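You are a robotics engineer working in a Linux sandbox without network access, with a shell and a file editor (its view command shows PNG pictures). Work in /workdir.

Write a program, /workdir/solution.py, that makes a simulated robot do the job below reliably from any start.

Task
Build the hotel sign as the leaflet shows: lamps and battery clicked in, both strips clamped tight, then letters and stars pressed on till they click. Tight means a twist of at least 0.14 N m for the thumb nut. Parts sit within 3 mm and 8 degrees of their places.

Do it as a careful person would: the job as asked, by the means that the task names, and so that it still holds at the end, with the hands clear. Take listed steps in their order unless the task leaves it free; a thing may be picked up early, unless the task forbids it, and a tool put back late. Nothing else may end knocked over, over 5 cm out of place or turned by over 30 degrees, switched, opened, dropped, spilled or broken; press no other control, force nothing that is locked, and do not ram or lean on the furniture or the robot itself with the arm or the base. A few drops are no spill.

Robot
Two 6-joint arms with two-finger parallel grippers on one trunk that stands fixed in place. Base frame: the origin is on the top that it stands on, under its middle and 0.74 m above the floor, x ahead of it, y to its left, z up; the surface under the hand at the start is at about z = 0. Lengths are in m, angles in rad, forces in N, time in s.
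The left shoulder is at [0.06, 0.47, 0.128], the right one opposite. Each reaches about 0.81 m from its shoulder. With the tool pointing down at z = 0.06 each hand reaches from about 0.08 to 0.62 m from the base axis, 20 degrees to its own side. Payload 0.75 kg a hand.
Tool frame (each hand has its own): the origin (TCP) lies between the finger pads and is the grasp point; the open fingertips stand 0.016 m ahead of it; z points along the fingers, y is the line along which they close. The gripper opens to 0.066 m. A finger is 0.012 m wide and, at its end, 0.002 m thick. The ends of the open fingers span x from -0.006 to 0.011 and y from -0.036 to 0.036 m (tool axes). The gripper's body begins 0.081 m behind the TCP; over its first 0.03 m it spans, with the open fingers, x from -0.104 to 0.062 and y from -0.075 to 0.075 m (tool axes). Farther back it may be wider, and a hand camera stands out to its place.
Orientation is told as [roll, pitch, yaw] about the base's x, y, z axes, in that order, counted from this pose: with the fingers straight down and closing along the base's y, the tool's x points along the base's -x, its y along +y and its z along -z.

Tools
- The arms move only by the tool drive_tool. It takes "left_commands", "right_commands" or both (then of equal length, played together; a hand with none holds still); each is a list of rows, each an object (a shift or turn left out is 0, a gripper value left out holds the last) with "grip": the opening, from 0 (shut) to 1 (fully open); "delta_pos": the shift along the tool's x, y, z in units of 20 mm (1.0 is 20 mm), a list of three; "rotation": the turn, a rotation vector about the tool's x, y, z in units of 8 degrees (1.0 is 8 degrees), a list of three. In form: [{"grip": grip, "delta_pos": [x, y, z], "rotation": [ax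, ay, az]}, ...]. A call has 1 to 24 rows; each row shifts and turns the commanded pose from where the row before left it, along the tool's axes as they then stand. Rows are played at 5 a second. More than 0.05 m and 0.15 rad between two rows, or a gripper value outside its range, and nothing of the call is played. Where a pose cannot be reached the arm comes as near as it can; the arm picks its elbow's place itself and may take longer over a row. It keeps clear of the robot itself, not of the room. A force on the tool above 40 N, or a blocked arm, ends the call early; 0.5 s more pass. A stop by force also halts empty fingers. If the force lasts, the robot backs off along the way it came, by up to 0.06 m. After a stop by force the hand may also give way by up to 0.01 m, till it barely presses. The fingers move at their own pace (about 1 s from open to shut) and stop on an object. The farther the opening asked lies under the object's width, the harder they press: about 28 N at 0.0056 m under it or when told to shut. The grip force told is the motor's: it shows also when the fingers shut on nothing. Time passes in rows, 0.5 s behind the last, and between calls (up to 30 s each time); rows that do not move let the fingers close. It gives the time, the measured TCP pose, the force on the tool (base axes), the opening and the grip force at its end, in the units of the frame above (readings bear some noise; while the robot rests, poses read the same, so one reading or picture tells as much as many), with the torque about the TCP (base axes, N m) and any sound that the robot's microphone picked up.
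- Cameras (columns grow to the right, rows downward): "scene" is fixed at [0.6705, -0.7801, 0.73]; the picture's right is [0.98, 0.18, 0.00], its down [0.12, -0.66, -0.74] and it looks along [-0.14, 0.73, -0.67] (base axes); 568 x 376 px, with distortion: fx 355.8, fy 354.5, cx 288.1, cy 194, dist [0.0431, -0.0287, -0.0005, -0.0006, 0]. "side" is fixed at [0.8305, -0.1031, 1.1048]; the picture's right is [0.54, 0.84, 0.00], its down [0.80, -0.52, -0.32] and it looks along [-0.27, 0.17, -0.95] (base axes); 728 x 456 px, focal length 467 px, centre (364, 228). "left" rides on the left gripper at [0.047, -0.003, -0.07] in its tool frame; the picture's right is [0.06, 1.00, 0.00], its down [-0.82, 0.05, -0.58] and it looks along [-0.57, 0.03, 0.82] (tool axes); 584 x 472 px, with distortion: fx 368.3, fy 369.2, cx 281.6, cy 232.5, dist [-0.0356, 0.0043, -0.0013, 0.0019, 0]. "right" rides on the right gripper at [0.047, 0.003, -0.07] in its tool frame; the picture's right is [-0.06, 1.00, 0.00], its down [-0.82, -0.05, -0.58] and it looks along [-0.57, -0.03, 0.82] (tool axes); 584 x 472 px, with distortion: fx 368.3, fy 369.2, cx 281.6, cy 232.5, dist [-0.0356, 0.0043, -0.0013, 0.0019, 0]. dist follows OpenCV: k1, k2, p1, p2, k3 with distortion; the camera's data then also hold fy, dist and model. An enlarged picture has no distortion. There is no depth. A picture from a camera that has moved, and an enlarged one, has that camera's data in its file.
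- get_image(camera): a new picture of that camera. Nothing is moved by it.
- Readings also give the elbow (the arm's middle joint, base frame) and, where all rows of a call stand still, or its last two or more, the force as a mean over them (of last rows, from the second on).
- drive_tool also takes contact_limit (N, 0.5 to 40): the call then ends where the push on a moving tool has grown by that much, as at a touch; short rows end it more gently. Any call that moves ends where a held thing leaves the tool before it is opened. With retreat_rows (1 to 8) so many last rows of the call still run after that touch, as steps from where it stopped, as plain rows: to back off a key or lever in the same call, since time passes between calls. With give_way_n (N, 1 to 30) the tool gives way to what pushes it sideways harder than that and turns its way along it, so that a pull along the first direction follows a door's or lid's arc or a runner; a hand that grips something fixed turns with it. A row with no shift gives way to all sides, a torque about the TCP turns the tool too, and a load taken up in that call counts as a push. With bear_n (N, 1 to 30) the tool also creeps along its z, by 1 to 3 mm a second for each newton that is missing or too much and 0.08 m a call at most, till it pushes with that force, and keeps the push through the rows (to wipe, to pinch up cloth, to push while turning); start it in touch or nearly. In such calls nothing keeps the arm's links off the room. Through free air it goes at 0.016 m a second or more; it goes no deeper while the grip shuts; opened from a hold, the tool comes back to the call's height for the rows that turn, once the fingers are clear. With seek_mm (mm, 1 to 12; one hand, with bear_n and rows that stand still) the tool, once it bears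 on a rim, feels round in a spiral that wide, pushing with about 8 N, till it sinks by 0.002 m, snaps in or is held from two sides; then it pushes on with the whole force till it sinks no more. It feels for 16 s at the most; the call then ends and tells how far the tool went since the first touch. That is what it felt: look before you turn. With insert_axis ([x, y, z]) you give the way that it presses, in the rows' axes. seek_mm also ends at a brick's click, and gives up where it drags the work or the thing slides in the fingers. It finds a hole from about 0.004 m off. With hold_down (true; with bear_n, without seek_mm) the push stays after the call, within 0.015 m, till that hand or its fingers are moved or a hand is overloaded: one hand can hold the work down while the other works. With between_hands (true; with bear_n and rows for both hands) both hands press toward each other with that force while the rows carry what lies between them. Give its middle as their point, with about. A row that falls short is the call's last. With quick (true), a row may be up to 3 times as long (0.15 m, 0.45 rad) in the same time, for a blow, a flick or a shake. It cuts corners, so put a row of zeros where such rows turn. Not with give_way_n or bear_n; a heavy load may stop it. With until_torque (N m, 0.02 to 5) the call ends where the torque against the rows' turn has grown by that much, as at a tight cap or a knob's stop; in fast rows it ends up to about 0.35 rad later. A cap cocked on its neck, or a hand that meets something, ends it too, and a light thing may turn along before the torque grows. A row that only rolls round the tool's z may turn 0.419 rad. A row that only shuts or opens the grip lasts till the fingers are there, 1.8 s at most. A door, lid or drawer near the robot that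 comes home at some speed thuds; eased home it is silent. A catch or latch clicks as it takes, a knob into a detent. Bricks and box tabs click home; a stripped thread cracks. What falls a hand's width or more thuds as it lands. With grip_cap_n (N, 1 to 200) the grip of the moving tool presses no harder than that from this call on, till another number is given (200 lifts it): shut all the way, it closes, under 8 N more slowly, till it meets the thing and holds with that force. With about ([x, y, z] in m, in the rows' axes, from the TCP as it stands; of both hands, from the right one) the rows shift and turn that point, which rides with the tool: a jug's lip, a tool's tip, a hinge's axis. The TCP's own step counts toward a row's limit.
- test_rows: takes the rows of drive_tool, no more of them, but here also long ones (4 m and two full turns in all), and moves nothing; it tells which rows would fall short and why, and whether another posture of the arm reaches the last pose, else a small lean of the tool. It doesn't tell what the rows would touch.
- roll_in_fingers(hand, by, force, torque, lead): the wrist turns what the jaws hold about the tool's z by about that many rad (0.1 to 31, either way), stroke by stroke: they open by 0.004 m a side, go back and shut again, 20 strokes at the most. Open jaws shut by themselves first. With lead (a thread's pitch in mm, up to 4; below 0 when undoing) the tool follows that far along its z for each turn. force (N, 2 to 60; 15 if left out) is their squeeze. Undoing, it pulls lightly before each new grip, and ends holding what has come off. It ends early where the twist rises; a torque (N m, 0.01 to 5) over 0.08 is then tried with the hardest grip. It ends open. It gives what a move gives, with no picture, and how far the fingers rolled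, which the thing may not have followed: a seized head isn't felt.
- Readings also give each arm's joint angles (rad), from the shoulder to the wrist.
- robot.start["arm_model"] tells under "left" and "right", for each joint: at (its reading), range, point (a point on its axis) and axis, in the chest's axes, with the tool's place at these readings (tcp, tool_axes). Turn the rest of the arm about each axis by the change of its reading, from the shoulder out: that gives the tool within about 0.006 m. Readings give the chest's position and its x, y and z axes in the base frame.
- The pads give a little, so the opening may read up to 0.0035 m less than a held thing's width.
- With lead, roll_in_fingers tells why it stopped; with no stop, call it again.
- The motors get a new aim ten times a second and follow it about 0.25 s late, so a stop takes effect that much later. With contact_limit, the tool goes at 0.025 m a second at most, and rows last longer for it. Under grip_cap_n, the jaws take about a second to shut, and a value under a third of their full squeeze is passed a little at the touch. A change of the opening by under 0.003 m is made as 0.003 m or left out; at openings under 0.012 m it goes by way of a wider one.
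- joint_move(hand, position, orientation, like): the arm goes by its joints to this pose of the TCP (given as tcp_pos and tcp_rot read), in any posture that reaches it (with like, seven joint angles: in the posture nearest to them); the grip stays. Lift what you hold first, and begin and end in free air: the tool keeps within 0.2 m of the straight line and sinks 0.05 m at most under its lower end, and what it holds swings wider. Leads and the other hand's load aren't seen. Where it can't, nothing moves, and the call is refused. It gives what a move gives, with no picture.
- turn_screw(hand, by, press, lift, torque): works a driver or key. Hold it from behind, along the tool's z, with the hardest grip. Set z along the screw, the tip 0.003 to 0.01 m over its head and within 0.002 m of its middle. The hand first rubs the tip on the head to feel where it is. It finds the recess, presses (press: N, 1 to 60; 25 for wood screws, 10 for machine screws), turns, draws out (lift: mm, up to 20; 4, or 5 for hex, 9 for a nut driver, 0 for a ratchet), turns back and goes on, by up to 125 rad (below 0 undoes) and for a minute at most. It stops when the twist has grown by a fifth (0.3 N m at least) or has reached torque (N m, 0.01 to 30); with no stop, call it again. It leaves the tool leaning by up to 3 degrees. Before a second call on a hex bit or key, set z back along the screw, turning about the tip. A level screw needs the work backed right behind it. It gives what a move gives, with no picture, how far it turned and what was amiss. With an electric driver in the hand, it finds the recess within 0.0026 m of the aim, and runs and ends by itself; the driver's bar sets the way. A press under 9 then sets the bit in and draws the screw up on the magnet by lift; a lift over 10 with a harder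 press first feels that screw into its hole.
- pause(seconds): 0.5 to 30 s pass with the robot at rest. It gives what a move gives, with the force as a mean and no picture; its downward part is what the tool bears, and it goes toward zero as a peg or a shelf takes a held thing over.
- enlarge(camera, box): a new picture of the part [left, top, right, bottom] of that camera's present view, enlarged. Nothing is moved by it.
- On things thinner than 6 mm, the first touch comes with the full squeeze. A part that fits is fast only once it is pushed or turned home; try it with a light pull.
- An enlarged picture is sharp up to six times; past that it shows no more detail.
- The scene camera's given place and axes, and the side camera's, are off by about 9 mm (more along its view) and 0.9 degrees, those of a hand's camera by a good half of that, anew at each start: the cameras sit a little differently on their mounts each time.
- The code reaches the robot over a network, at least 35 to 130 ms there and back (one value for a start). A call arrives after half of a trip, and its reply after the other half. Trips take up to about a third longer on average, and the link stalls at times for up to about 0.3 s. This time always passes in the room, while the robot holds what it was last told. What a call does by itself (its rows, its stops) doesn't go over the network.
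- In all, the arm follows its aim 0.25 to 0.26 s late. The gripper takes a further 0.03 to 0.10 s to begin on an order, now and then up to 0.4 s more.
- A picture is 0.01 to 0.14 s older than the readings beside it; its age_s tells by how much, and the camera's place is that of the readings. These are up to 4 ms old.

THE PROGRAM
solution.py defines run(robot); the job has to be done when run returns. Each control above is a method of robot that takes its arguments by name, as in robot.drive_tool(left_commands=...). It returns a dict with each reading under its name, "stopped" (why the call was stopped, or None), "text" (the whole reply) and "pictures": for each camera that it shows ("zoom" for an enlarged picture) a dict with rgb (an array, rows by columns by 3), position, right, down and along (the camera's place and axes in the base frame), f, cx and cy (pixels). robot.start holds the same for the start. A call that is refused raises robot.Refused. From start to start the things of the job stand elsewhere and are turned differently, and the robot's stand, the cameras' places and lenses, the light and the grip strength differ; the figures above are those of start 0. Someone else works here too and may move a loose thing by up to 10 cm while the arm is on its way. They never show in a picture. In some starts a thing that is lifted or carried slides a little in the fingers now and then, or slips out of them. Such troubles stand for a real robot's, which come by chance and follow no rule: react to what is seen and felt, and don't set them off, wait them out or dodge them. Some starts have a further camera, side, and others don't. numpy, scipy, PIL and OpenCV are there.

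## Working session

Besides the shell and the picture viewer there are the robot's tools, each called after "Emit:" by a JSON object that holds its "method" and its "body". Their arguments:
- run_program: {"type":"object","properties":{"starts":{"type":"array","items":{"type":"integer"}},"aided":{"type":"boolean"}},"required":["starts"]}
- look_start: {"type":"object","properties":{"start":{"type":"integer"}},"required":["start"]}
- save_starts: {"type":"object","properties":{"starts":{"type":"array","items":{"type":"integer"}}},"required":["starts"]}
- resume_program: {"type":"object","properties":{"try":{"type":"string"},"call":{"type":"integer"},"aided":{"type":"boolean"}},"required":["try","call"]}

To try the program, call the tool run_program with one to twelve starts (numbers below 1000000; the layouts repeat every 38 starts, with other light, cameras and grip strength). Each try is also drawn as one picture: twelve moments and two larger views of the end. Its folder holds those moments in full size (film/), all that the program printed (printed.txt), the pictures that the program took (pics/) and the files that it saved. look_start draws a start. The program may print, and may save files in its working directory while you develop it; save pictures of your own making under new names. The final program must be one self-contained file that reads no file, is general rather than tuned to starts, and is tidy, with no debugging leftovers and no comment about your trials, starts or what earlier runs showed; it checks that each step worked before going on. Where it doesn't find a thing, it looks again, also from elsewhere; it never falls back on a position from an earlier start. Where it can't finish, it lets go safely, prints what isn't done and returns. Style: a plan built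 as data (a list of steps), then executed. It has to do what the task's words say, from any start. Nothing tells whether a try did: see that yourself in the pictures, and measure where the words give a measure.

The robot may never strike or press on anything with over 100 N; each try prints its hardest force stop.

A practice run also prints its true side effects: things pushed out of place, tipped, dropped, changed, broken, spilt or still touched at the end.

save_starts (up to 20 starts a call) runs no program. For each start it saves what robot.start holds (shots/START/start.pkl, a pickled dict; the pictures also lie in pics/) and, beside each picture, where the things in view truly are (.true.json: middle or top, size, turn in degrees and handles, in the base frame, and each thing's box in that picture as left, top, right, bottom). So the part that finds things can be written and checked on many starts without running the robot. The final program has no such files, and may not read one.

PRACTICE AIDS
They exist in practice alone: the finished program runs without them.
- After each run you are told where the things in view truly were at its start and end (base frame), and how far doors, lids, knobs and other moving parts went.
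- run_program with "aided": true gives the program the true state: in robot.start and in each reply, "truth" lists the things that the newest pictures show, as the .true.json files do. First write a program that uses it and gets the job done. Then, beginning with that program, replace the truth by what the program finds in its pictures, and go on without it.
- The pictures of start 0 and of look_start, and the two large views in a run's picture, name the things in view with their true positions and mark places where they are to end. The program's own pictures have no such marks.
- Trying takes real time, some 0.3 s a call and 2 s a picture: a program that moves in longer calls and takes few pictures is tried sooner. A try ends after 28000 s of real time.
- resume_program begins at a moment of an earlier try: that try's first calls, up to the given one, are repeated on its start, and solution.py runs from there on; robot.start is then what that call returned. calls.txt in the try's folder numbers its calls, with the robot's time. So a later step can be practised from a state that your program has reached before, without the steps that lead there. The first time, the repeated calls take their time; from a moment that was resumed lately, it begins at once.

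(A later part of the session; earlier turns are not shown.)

View /workdir/tmp/m.png

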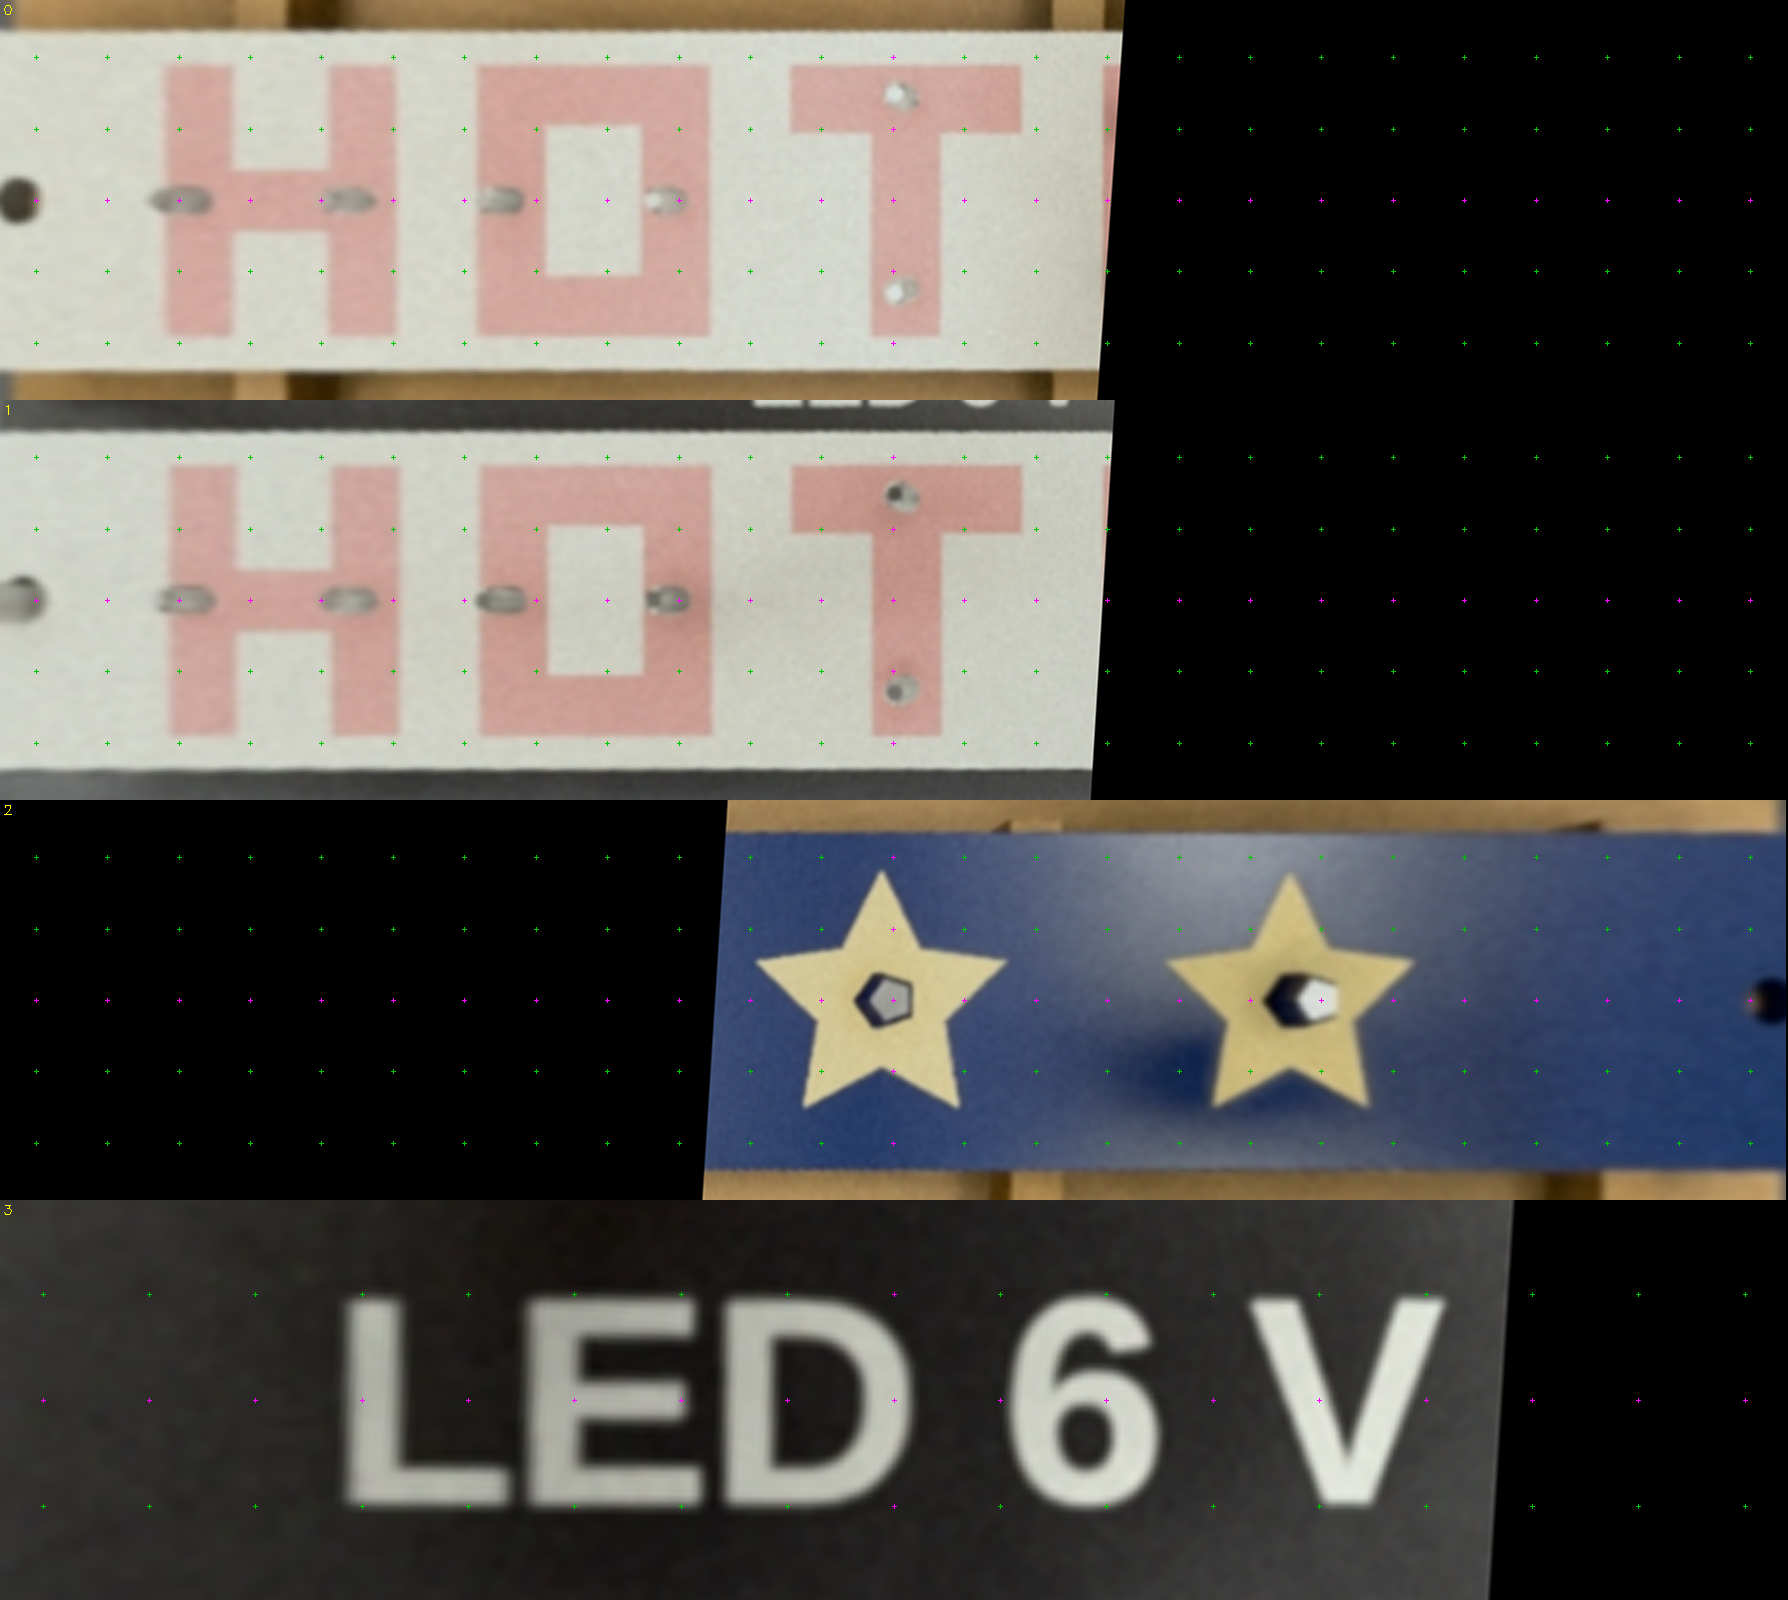

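```bash
cd /workdir && ls && wc -l src/* exp/* && cat src/a_math.py src/b_shape.py
```

```text
__pycache__
ba.py
ba2.py
ba3.py
ba4.py
dev.py
err1.py
exp
lay.py
lay2.py
mk.sh
mont.py
pics
rect.py
runs
shots
sl.sh
solution.py
src
start0
tmp
  105 src/a_math.py
  117 src/b_shape.py
  149 src/c_view.py
  111 src/d_models.py
  230 src/e_hand.py
   65 exp/base.py
  110 exp/dbg.py
   26 exp/e1.py
   13 exp/e2.py
   17 exp/e3.py
   23 exp/e4.py
   32 exp/e5.py
   23 exp/e6.py
   25 exp/e7.py
   14 exp/e8.py
   36 exp/e9.py
   71 exp/hand.py
 1167 total
import math
import numpy as np
import cv2
from scipy.spatial.transform import Rotation

MM = 0.001
DEG = math.pi / 180
UP = np.array([0.0, 0.0, 1.0])
DOWN = np.diag([-1.0, 1.0, -1.0])


# ---------------------------------------------------------------- frames

def rx(a):
    c, s = math.cos(a), math.sin(a)
    return np.array([[1.0, 0, 0], [0, c, -s], [0, s, c]])


def ry(a):
    c, s = math.cos(a), math.sin(a)
    return np.array([[c, 0, s], [0, 1.0, 0], [-s, 0, c]])


def rz(a):
    c, s = math.cos(a), math.sin(a)
    return np.array([[c, -s, 0], [s, c, 0], [0, 0, 1.0]])


def rexp(v):
    return cv2.Rodrigues(np.array(v, float))[0]


def rlog(R):
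    return Rotation.from_matrix(R).as_rotvec()


def frame(R=None, p=(0, 0, 0)):
    T = np.eye(4)
    T[:3, 3] = p
    if R is not None:
        T[:3, :3] = R
    return T


def flat(x, y, z=0.0, yaw=0.0):
    return frame(rz(yaw), (x, y, z))


def inv(T):
    return frame(T[:3, :3].T, -T[:3, :3].T @ T[:3, 3])


def apply(T, P):
    return np.asarray(P, float) @ T[:3, :3].T + T[:3, 3]


def shifted(T, d):
    return frame(T[:3, :3], T[:3, 3] + d)


def nudge(d):
    return frame(rexp(d[3:]), d[:3])


def offset(A, B):
    """Shift and turn that lead from frame A to frame B, in A's axes."""
    D = inv(A) @ B
    return np.r_[D[:3, 3], rlog(D[:3, :3])]


def norm(v):
    return float(np.linalg.norm(v))


def unit(v):
    return v / np.maximum(np.linalg.norm(v, axis=-1, keepdims=True), 1e-12)


def wrap(a, period=2 * math.pi):
    return (a + period / 2) % period - period / 2


def yaw_of(T):
    return math.atan2(T[1, 0] - T[0, 1], T[0, 0] + T[1, 1])


def tilt_of(T):
    return math.acos(np.clip(T[2, 2], -1, 1))


def spread(shift, turn):
    """Covariance of a pose from its shifts in mm and its turns in degrees."""
    return np.diag(np.r_[np.ones(3) * shift * MM, np.ones(3) * turn * DEG] ** 2)


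def skew(v):
    return np.array([[0, -v[2], v[1]], [v[2], 0, -v[0]], [-v[1], v[0], 0]])


def carry(cov, T):
    """Covariance of a frame that is fixed at T in the frame whose covariance is cov."""
    Rt = T[:3, :3].T
    J = np.block([[Rt, -Rt @ skew(T[:3, 3])], [np.zeros((3, 3)), Rt]])
    return J @ cov @ J.T


# ---------------------------------------------------------------- shapes

# How the colour changes from outside an edge to inside it; ANY takes every change.
ANY = (0, 0, 0)
DARK = (-0.45, -0.45, -0.45)
LIGHT = (0.45, 0.45, 0.45)
RED = (0.8, -0.9, 0)
PINK = (0.6, -1.2, -0.6)
WHITE = (-0.15, 0.2, 0.9)
YELLOW = (0.5, 0.4, -1.1)
ORANGE = (0.4, -0.3, -0.8)
BLUE = (-0.8, -0.2, 0.8)


def box(x0, x1, y0, y1, radius=0.0):
    corners = np.array([(x1, y0), (x1, y1), (x0, y1), (x0, y0)], float)
    if not radius:
        return corners
    inward = np.array([(-1, 1), (-1, -1), (1, -1), (1, 1)]) * radius
    angles = [np.linspace(k - 1, k, 4) * math.pi / 2 for k in range(4)]
    return np.vstack([c + i + radius * np.c_[np.cos(a), np.sin(a)]
                      for c, i, a in zip(corners, inward, angles)])


def ring(x, y, radius, n=12, inner=None, phase=math.pi / 2):
    a = phase + np.arange(n) * 2 * math.pi / n
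    r = np.where(np.arange(n) % 2, inner or radius, radius)
    return np.c_[x + r * np.cos(a), y + r * np.sin(a)]


class Shape:
    """The edges of a thing made of upright prisms and flat prints. It is drawn in mm,
    with outlines running counter-clockwise and holes clockwise."""

    CELL = 0.5 * MM

    def __init__(self, step=1.5):
        self.step, self.rows, self.solids = step, [], []

    def edge(self, a, b, face, other, colour, crease=0.0, printed=False, weight=1.0, step=None):
        a, b = np.array(a, float), np.array(b, float)
        length = norm(b - a)
        n = max(1, round(length / (step or self.step)))
        for t in (np.arange(n) + 0.5) / n:
            self.rows.append(np.r_[(a + t * (b - a)) * MM, (b - a) / length, face, other, colour,
                                   crease, printed, weight])

    @staticmethod
    def sides(outline):
        for a, b in zip(outline, np.roll(outline, -1, 0)):
            yield a, b, unit(np.array([b[1] - a[1], a[0] - b[0], 0.0]))

    def mark(self, outline, z, colour, weight=1.0, step=None):
        for a, b, out in self.sides(np.array(outline, float)):
            self.edge((*a, z), (*b, z), UP, out, colour, printed=True, weight=weight, step=step)
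        return self

    def prism(self, outline, z0, z1, colour, crease=0.5, foot=1.0, weight=1.0, step=None):
        outline = np.array(outline, float)
        sides = list(self.sides(outline))
        for (a, b, out), (_, c, nxt) in zip(sides, sides[1:] + sides[:1]):
            self.edge((*a, z1), (*b, z1), UP, out, colour, crease, weight=weight, step=step)
            if foot:
                self.edge((*a, z0), (*b, z0), -UP, out, colour, weight=weight * foot, step=step)
            if np.cross(out, nxt)[2] > 0:
                sharp = 0.6 * crease * (out @ nxt < 0.5)
                self.edge((*b, z0), (*b, z1), out, nxt, colour, sharp, weight=weight, step=step)
        hole = cv2.contourArea(outline.astype(np.float32), oriented=True) < 0
        return self.solid(outline, z0 if hole else z1)

    def solid(self, outline, z):
        self.solids.append((np.array(outline, float) * MM, z * MM))
        return self

    def add(self, other, T):
        R = T[:3, :3]
        for r in other.rows:
            self.rows.append(np.r_[apply(T, r[:3]), (r[3:12].reshape(3, 3) @ R.T).ravel(), r[12:]])
        self.solids += [(o @ R[:2, :2].T + T[:2, 3], z + T[2, 3]) for o, z in other.solids]
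        return self

    def done(self):
        r = np.array(self.rows)
        self.point, self.along, self.face, self.other, self.colour = np.split(r[:, :15], 5, 1)
        self.crease, self.printed, self.weight = r[:, 15], r[:, 16] > 0, r[:, 17]
        corners = np.vstack([o for o, _ in self.solids])
        self.low, self.high = corners.min(0), corners.max(0)
        self.top = max(z for _, z in self.solids)
        self.corner = self.low - 2 * self.CELL
        size = np.ceil((self.high - self.corner) / self.CELL).astype(int) + 3
        self.height = np.full(size[::-1], -1.0, np.float32)
        for outline, z in self.solids:
            cells = np.round((outline - self.corner) / self.CELL * 16).astype(np.int32)
            cv2.fillPoly(self.height, [cells], float(z), shift=4)
        self.height = cv2.erode(self.height, np.ones((3, 3)))
        return self

    def height_at(self, P):
        ij = np.round((P[..., :2] - self.corner) / self.CELL).astype(int)
        ij = np.clip(ij, 0, np.array(self.height.shape[::-1]) - 1)
        return self.height[ij[..., 1], ij[..., 0]]

    def seen_from(self, eye):
        """Indices, expected colour changes and weights of the edge points that an eye sees."""
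        ray = unit(eye - self.point)
        a, b = (ray * self.face).sum(1), (ray * self.other).sum(1)
        outline = ((a > 0) != (b > 0)) | self.printed
        weight = self.weight * np.where(outline, 1.0, self.crease * (a > 0.08) * (b > 0.08))
        weight[self.printed & (a < 0.1)] = 0
        index = np.flatnonzero(weight > 0)
        ray, start = ray[index], self.point[index] + 0.2 * MM * (self.face + self.other)[index]
        length = np.clip((self.top - start[:, 2]) / np.maximum(ray[:, 2], 0.2), 0, None)
        path = start[:, None] + ray[:, None] * (length[:, None] * np.linspace(0.03, 1, 24) ** 1.3)[..., None]
        index = index[(self.height_at(path) < path[..., 2] + 0.3 * MM).all(1)]
        return index, self.colour[index] * outline[index, None], weight[index]
```

```bash
cd /workdir && cat src/c_view.py src/d_models.py
```

```text
# ---------------------------------------------------------------- pictures

class Fit:
    """A pose found in a picture, its covariance and the share of its edges that were there."""

    def __init__(self, pose, cov, support=0.0, count=0):
        self.pose, self.cov, self.support, self.count = pose, cov, support, count


class View:
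    """A picture without distortion, its camera's frame, and a mask of what may be used."""

    def __init__(self, picture, camera=None):
        rgb = np.ascontiguousarray(picture["rgb"])
        self.f = np.array([picture["f"], picture.get("fy", picture["f"])])
        self.c = np.array([picture["cx"], picture["cy"]])
        self.size = np.array(rgb.shape[1::-1])
        self.free = np.ones(rgb.shape[:2], np.uint8)
        if np.any(picture.get("dist", 0)):
            K = np.array([[self.f[0], 0, self.c[0]], [0, self.f[1], self.c[1]], [0, 0, 1]])
            maps = cv2.initUndistortRectifyMap(K, np.array(picture["dist"], float), None, K,
                                               tuple(self.size), cv2.CV_32FC1)
            rgb = cv2.remap(rgb, *maps, cv2.INTER_CUBIC, borderMode=cv2.BORDER_REPLICATE)
            self.free = cv2.remap(self.free, *maps, cv2.INTER_NEAREST)
        self.free = cv2.erode(self.free, np.ones((5, 5)), borderValue=0)
        self.rgb = cv2.GaussianBlur(rgb.astype(np.float32), (0, 0), 0.7)
        self.camera = self.told(picture) if camera is None else camera

    @staticmethod
    def told(picture):
        u, _, v = np.linalg.svd(np.c_[picture["right"], picture["down"], picture["along"]])
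        return frame(u @ v, picture["position"])

    def pixels(self, P, T=np.eye(4)):
        C = apply(inv(self.camera) @ T, P)
        return C[..., :2] / np.maximum(C[..., 2:], 0.004) * self.f + self.c

    def on_plane(self, uv, z):
        uv = np.asarray(uv, float)
        ray = np.concatenate([(uv - self.c) / self.f, np.ones(uv.shape[:-1] + (1,))], -1) @ self.camera[:3, :3].T
        return self.camera[:3, 3] + ray * ((z - self.camera[2, 3]) / np.minimum(ray[..., 2:], -0.02))

    def sample(self, uv, image=None):
        image = self.rgb if image is None else image
        uv = np.asarray(uv, np.float32)
        out = cv2.remap(image, uv.reshape(len(uv), -1, 2), None, cv2.INTER_LINEAR, borderMode=cv2.BORDER_REPLICATE)
        return out.reshape(uv.shape[:-1] + image.shape[2:])

    def usable(self, uv):
        ij = np.clip(np.round(uv).astype(int), 0, self.size - 1)
        return self.free[ij[..., 1], ij[..., 0]] > 0

    def edges(self, shape, T):
        """The edge points of a shape at pose T that show: place, pixel, inward normal,
        expected colour change, weight, and how a change of pose moves each along its normal."""
        M = inv(self.camera) @ T
        index, colour, weight = shape.seen_from(inv(M)[:3, 3])
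        C = apply(M, shape.point[index])
        uv = self.pixels(shape.point[index], T)
        keep = (C[:, 2] > 0.02) & self.usable(uv)
        index, colour, weight, C, uv = index[keep], colour[keep], weight[keep], C[keep], uv[keep]
        P = shape.point[index]
        plane = unit(np.cross(C, shape.along[index] @ M[:3, :3].T))
        outward = np.where(shape.printed[index, None], 0, shape.face[index]) + shape.other[index]
        plane *= -np.sign((plane * (outward @ M[:3, :3].T)).sum(1, keepdims=True) + 1e-12)
        normal = unit(plane[:, :2] / self.f)
        slope = normal * self.f
        pull = np.c_[slope, -(slope * C[:, :2]).sum(1) / C[:, 2]] / C[:, 2:] @ M[:3, :3]
        return P, uv, normal, colour, weight, np.c_[pull, np.cross(P, pull)]

    def response(self, uv, normal, colour, reach):
        """Strength of the expected edge at whole pixels up to reach along each normal."""
        steps = np.arange(-reach - 1, reach + 2)[None, :, None] * normal[:, None] + uv[:, None]
        aside = normal[:, None, ::-1] * [1, -1]
        profile = sum(self.sample(steps + k * aside) for k in (-1.2, 0, 1.2)) / 3
        change = (profile[:, 2:] - profile[:, :-2]) / 2
        signed = (change * colour[:, None]).sum(2)
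        strength = np.where(colour.any(1)[:, None], signed, 0.75 * np.linalg.norm(change, axis=2))
        return np.maximum(strength, 0) * self.usable(steps[:, 1:-1])

    def match(self, uv, normal, colour, reach):
        """Distance along each normal to the likeliest edge, and how clear that edge is (0 to 1)."""
        r = self.response(uv, normal, colour, math.ceil(reach) + 1)
        left, mid, right = r[:, :-2], r[:, 1:-1], r[:, 2:]
        where = np.arange(mid.shape[1]) - mid.shape[1] // 2
        where = where + np.clip(0.5 * (right - left) / np.maximum(2 * mid - left - right, 1e-6), -0.5, 0.5)
        merit = (mid >= left) * (mid >= right) * np.sqrt(mid) * np.exp(-0.9 * (where / reach) ** 2)
        best = (np.arange(len(r)), merit.argmax(1))
        return where[best], np.clip((mid[best] - 1.5) / 6, 0, 1) * (merit[best] > 0)

    def fit(self, shape, T, cov, reaches=(6, 4, 3, 2, 2), mean=None):
        """Refine the pose T of a shape by its edges; mean and cov tell what is known beforehand."""
        mean = T if mean is None else mean
        prior, info, result = np.linalg.inv(cov), None, Fit(T, cov)
        for reach in reaches:
            _, uv, normal, colour, weight, J = self.edges(shape, T)
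            if len(uv) < 12:
                return Fit(T, cov)
            gap, clear = self.match(uv, normal, colour, reach)
            away, d = offset(mean, T), np.zeros(6)
            for width in np.geomspace(reach, max(0.3 * reach, 0.6), 4):
                w = weight * clear / (1 + ((gap - J @ d) / width) ** 2) ** 2
                info = J.T @ (J * w[:, None]) + prior
                d = np.linalg.solve(info, J.T @ (w * gap) - prior @ away)
            T = T @ nudge(d)
            found = clear * np.exp(-0.5 * ((gap - J @ d) / 1.0) ** 2)
            result = Fit(T, np.linalg.inv(info), float(weight @ found / weight.sum()), len(uv))
        return result

    def slide(self, shape, T, cov, tries=3000, keep=1):
        """The poses among many drawn from cov whose edges agree best with the picture."""
        _, uv, normal, colour, weight, J = self.edges(shape, T)
        if len(uv) < 12:
            return [T]
        pick = np.linspace(0, len(uv) - 1, min(len(uv), 400)).astype(int)
        uv, normal, colour, weight, J = uv[pick], normal[pick], colour[pick], weight[pick], J[pick]
        root = np.linalg.cholesky(cov)
        moves = (J @ root).astype(np.float32)
        scale = float(np.median(np.linalg.norm(moves, axis=1)))
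        reach = int(np.clip(3.5 * scale, 6, 70))
        table = np.minimum(self.response(uv, normal, colour, reach), 14) * weight[:, None]
        table = np.pad(table, ((0, 0), (1, 1))).astype(np.float32)
        rows, chance = np.arange(len(uv)) * table.shape[1], np.random.default_rng(1)
        pool, size = np.zeros((1, 6), np.float32), 1.2
        while True:
            blur = max(0.8, 0.22 * size * scale)
            soft = cv2.GaussianBlur(table, (2 * int(3 * blur) + 1, 1), blur) * math.sqrt(blur)
            drawn = pool[chance.integers(len(pool), size=tries)] + size * chance.standard_normal((tries, 6), np.float32)
            drawn = np.vstack([pool, drawn])
            cells = np.clip(np.rint(drawn @ moves.T).astype(np.int32) + reach + 1, 0, 2 * reach + 2)
            score = soft.ravel()[cells + rows].mean(1) - 0.01 * (drawn ** 2).sum(1)
            order, chosen = np.argsort(-score)[:300], []
            for k in order:
                if all(np.abs(moves @ (drawn[k] - c)).max() > 2 * blur + 1 for c in chosen):
                    chosen.append(drawn[k])
                    if len(chosen) == 8:
                        break
            pool, size, tries = np.array(chosen), size * 0.4, 1500
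            if blur <= 0.8:
                return [T @ nudge(root @ c) for c in pool[:keep]]

    def track(self, shape, T, cov, keep=3):
        """The best fit of a shape that is known to lie within cov of the pose T."""
        prior = np.linalg.inv(cov)
        fits = [self.fit(shape, start, cov, (4, 3, 2, 2), T) for start in self.slide(shape, T, cov, keep=keep)]
        fits.append(self.fit(shape, T, cov))
        return max(fits, key=lambda f: f.support - 0.003 * offset(T, f.pose) @ prior @ offset(T, f.pose))


# ---------------------------------------------------------------- the kit (mm; z = 0 is a thing's underside)

FLOOR, RIM, STRIP, BAR = 6.2, 22, 5, 8
ROW, END = 35, 131
LAMP_PLACES = ((-76, -ROW), (0, -ROW), (76, -ROW), (-30, ROW))
BATTERY_PLACE = (62, ROW)
LETTER_X = dict(zip("HOTEL", (-92, -46, 0, 46, 92)))
STAR_X = (-60, 0, 60)
OUTLINES = {
    "H": [(-17, -20), (-7, -20), (-7, -4.5), (7, -4.5), (7, -20), (17, -20),
          (17, 20), (7, 20), (7, 4.5), (-7, 4.5), (-7, 20), (-17, 20)],
    "O": box(-17, 17, -20, 20, 6),
    "T": [(-5, -20), (5, -20), (5, 10), (17, 10), (17, 20), (-17, 20), (-17, 10), (-5, 10)],
    "E": [(-17, -20), (17, -20), (17, -11), (-7, -11), (-7, -4.5), (12, -4.5),
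          (12, 4.5), (-7, 4.5), (-7, 11), (17, 11), (17, 20), (-17, 20)],
    "L": [(-17, -20), (17, -20), (17, -10), (-7, -10), (-7, 20), (-17, 20)],
}
O_HOLE = box(-7, 7, -11, 11)[::-1]


def case_shape():
    s = Shape(3).prism(box(-142, 142, -61, 61), 6, RIM, DARK, crease=0.2, foot=0.5, weight=0.4)
    for side in (-1, 1):
        channel = box(-121, 121, ROW * side - 22, ROW * side + 22)
        s.prism(channel[::-1], FLOOR, RIM, DARK, crease=0.3, foot=0).mark(channel, FLOOR, LIGHT)
        for y in (ROW * side - 6, ROW * side + 6):
            s.mark(box(-118, 118, y - 1.5, y + 1.5), FLOOR, ORANGE)
    for (x, y), half in [(p, 12) for p in LAMP_PLACES] + [(BATTERY_PLACE, 19)]:
        for k in (-half, half):
            s.prism(ring(x + k, y, 2.5, 10), FLOOR, FLOOR + 6, DARK, crease=0, step=1)
    for x in (-END, END):
        s.prism(ring(x, 0, 2.9, 10), RIM, 46.5, LIGHT, step=1.5)
        for y in (-ROW, ROW):
            s.prism(ring(x, y, 2.5, 10), RIM, 35, ANY, weight=0.5, step=1.5)
    return s


def letter_shape(letter):
    s = Shape(1.2).prism(OUTLINES[letter], 0, 14, RED)
    return s.prism(O_HOLE, 0, 14, RED) if letter == "O" else s


def lamp_shape():
    s = Shape(1.2).prism(box(-21, 21, -9, 9, 3), 0, 12, WHITE)
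    for x in (-13, 0, 13):
        s.mark(ring(x, 0, 4, 16), 12.3, YELLOW)
    return s


def battery_shape():
    s = Shape(1.2).prism(box(-28, 28, -14, 14, 3), 0, 15, (-0.55, 0, 0.85))
    for k in (-1, 1):
        s.edge((8.2 * k, -14, 15), (8.2 * k, 14, 15), UP, (-k, 0, 0), BLUE, printed=True)
    return s


def bar_shape():
    s = Shape(1.5).prism(box(-10, 10, -58, 58), 0, BAR, WHITE)
    for y in (-ROW, 0, ROW):
        s.mark(ring(0, y, 3.5, 16), BAR, DARK)
    return s


def strip_shape(colour, hole):
    s = Shape(2).prism(box(-141, 141, -25, 25), 0, STRIP, colour)
    for x in (-END, END):
        s.mark(ring(x, 0, 3.4, 16), STRIP, hole)
    return s


def letter_strip_shape():
    s = strip_shape(WHITE, DARK).mark(O_HOLE + (LETTER_X["O"], 0), STRIP, PINK, step=1.5)
    for letter, x in LETTER_X.items():
        outline = box(-17, 17, -20, 20) if letter == "O" else np.array(OUTLINES[letter])
        s.mark(outline + (x, 0), STRIP, PINK, step=1.5)
    return s


def star_strip_shape():
    s = strip_shape(BLUE, ANY)
    for x in STAR_X:
        s.mark(ring(x, 0, 19.8, 10, 9.8), STRIP, (0.8, 0.5, -0.3), step=1.2)
    return s


def finger_shape(opening):
    """The edges of the two fingers in the tool's frame; the opening is in mm."""
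    s = Shape(1).solid(box(0, 1, 0, 1), -1000)
    for k in (-1, 1):
        front, back, heel, ridge = ((x, k * (opening / 2 + y), z) for x, y, z in FINGER)
        s.edge(front, back, -UP, (0, -k, 0), DARK, printed=True, step=0.7)
        s.edge(back, heel, -UP, (0, -k, 0), DARK, printed=True)
        s.edge(front, ridge, -UP, (1, 0, 0), DARK, printed=True)
    return s.done()


FINGER = ((9.2, 0, 15.5), (-1.1, 0, 15.5), (-15, 3.65, -25), (15.1, 14.1, -15))
TIP = np.array([4.0, 0, 15.5]) * MM
SHAPES = {
    "case": case_shape().done(),
    "lamp": lamp_shape().done(),
    "battery": battery_shape().done(),
    "letter strip": letter_strip_shape().done(),
    "star strip": star_strip_shape().done(),
    "bar": bar_shape().done(),
    "nut": Shape(1).prism(ring(0, 0, 10.9, 24), 0, 14, DARK).mark(ring(0, 0, 3.5, 16), 14, ANY).done(),
    "star": Shape(1.2).prism(ring(0, 0, 20, 10, 10), 0, 13, ANY, crease=1).done(),
    **{letter: letter_shape(letter).done() for letter in OUTLINES},
}
```

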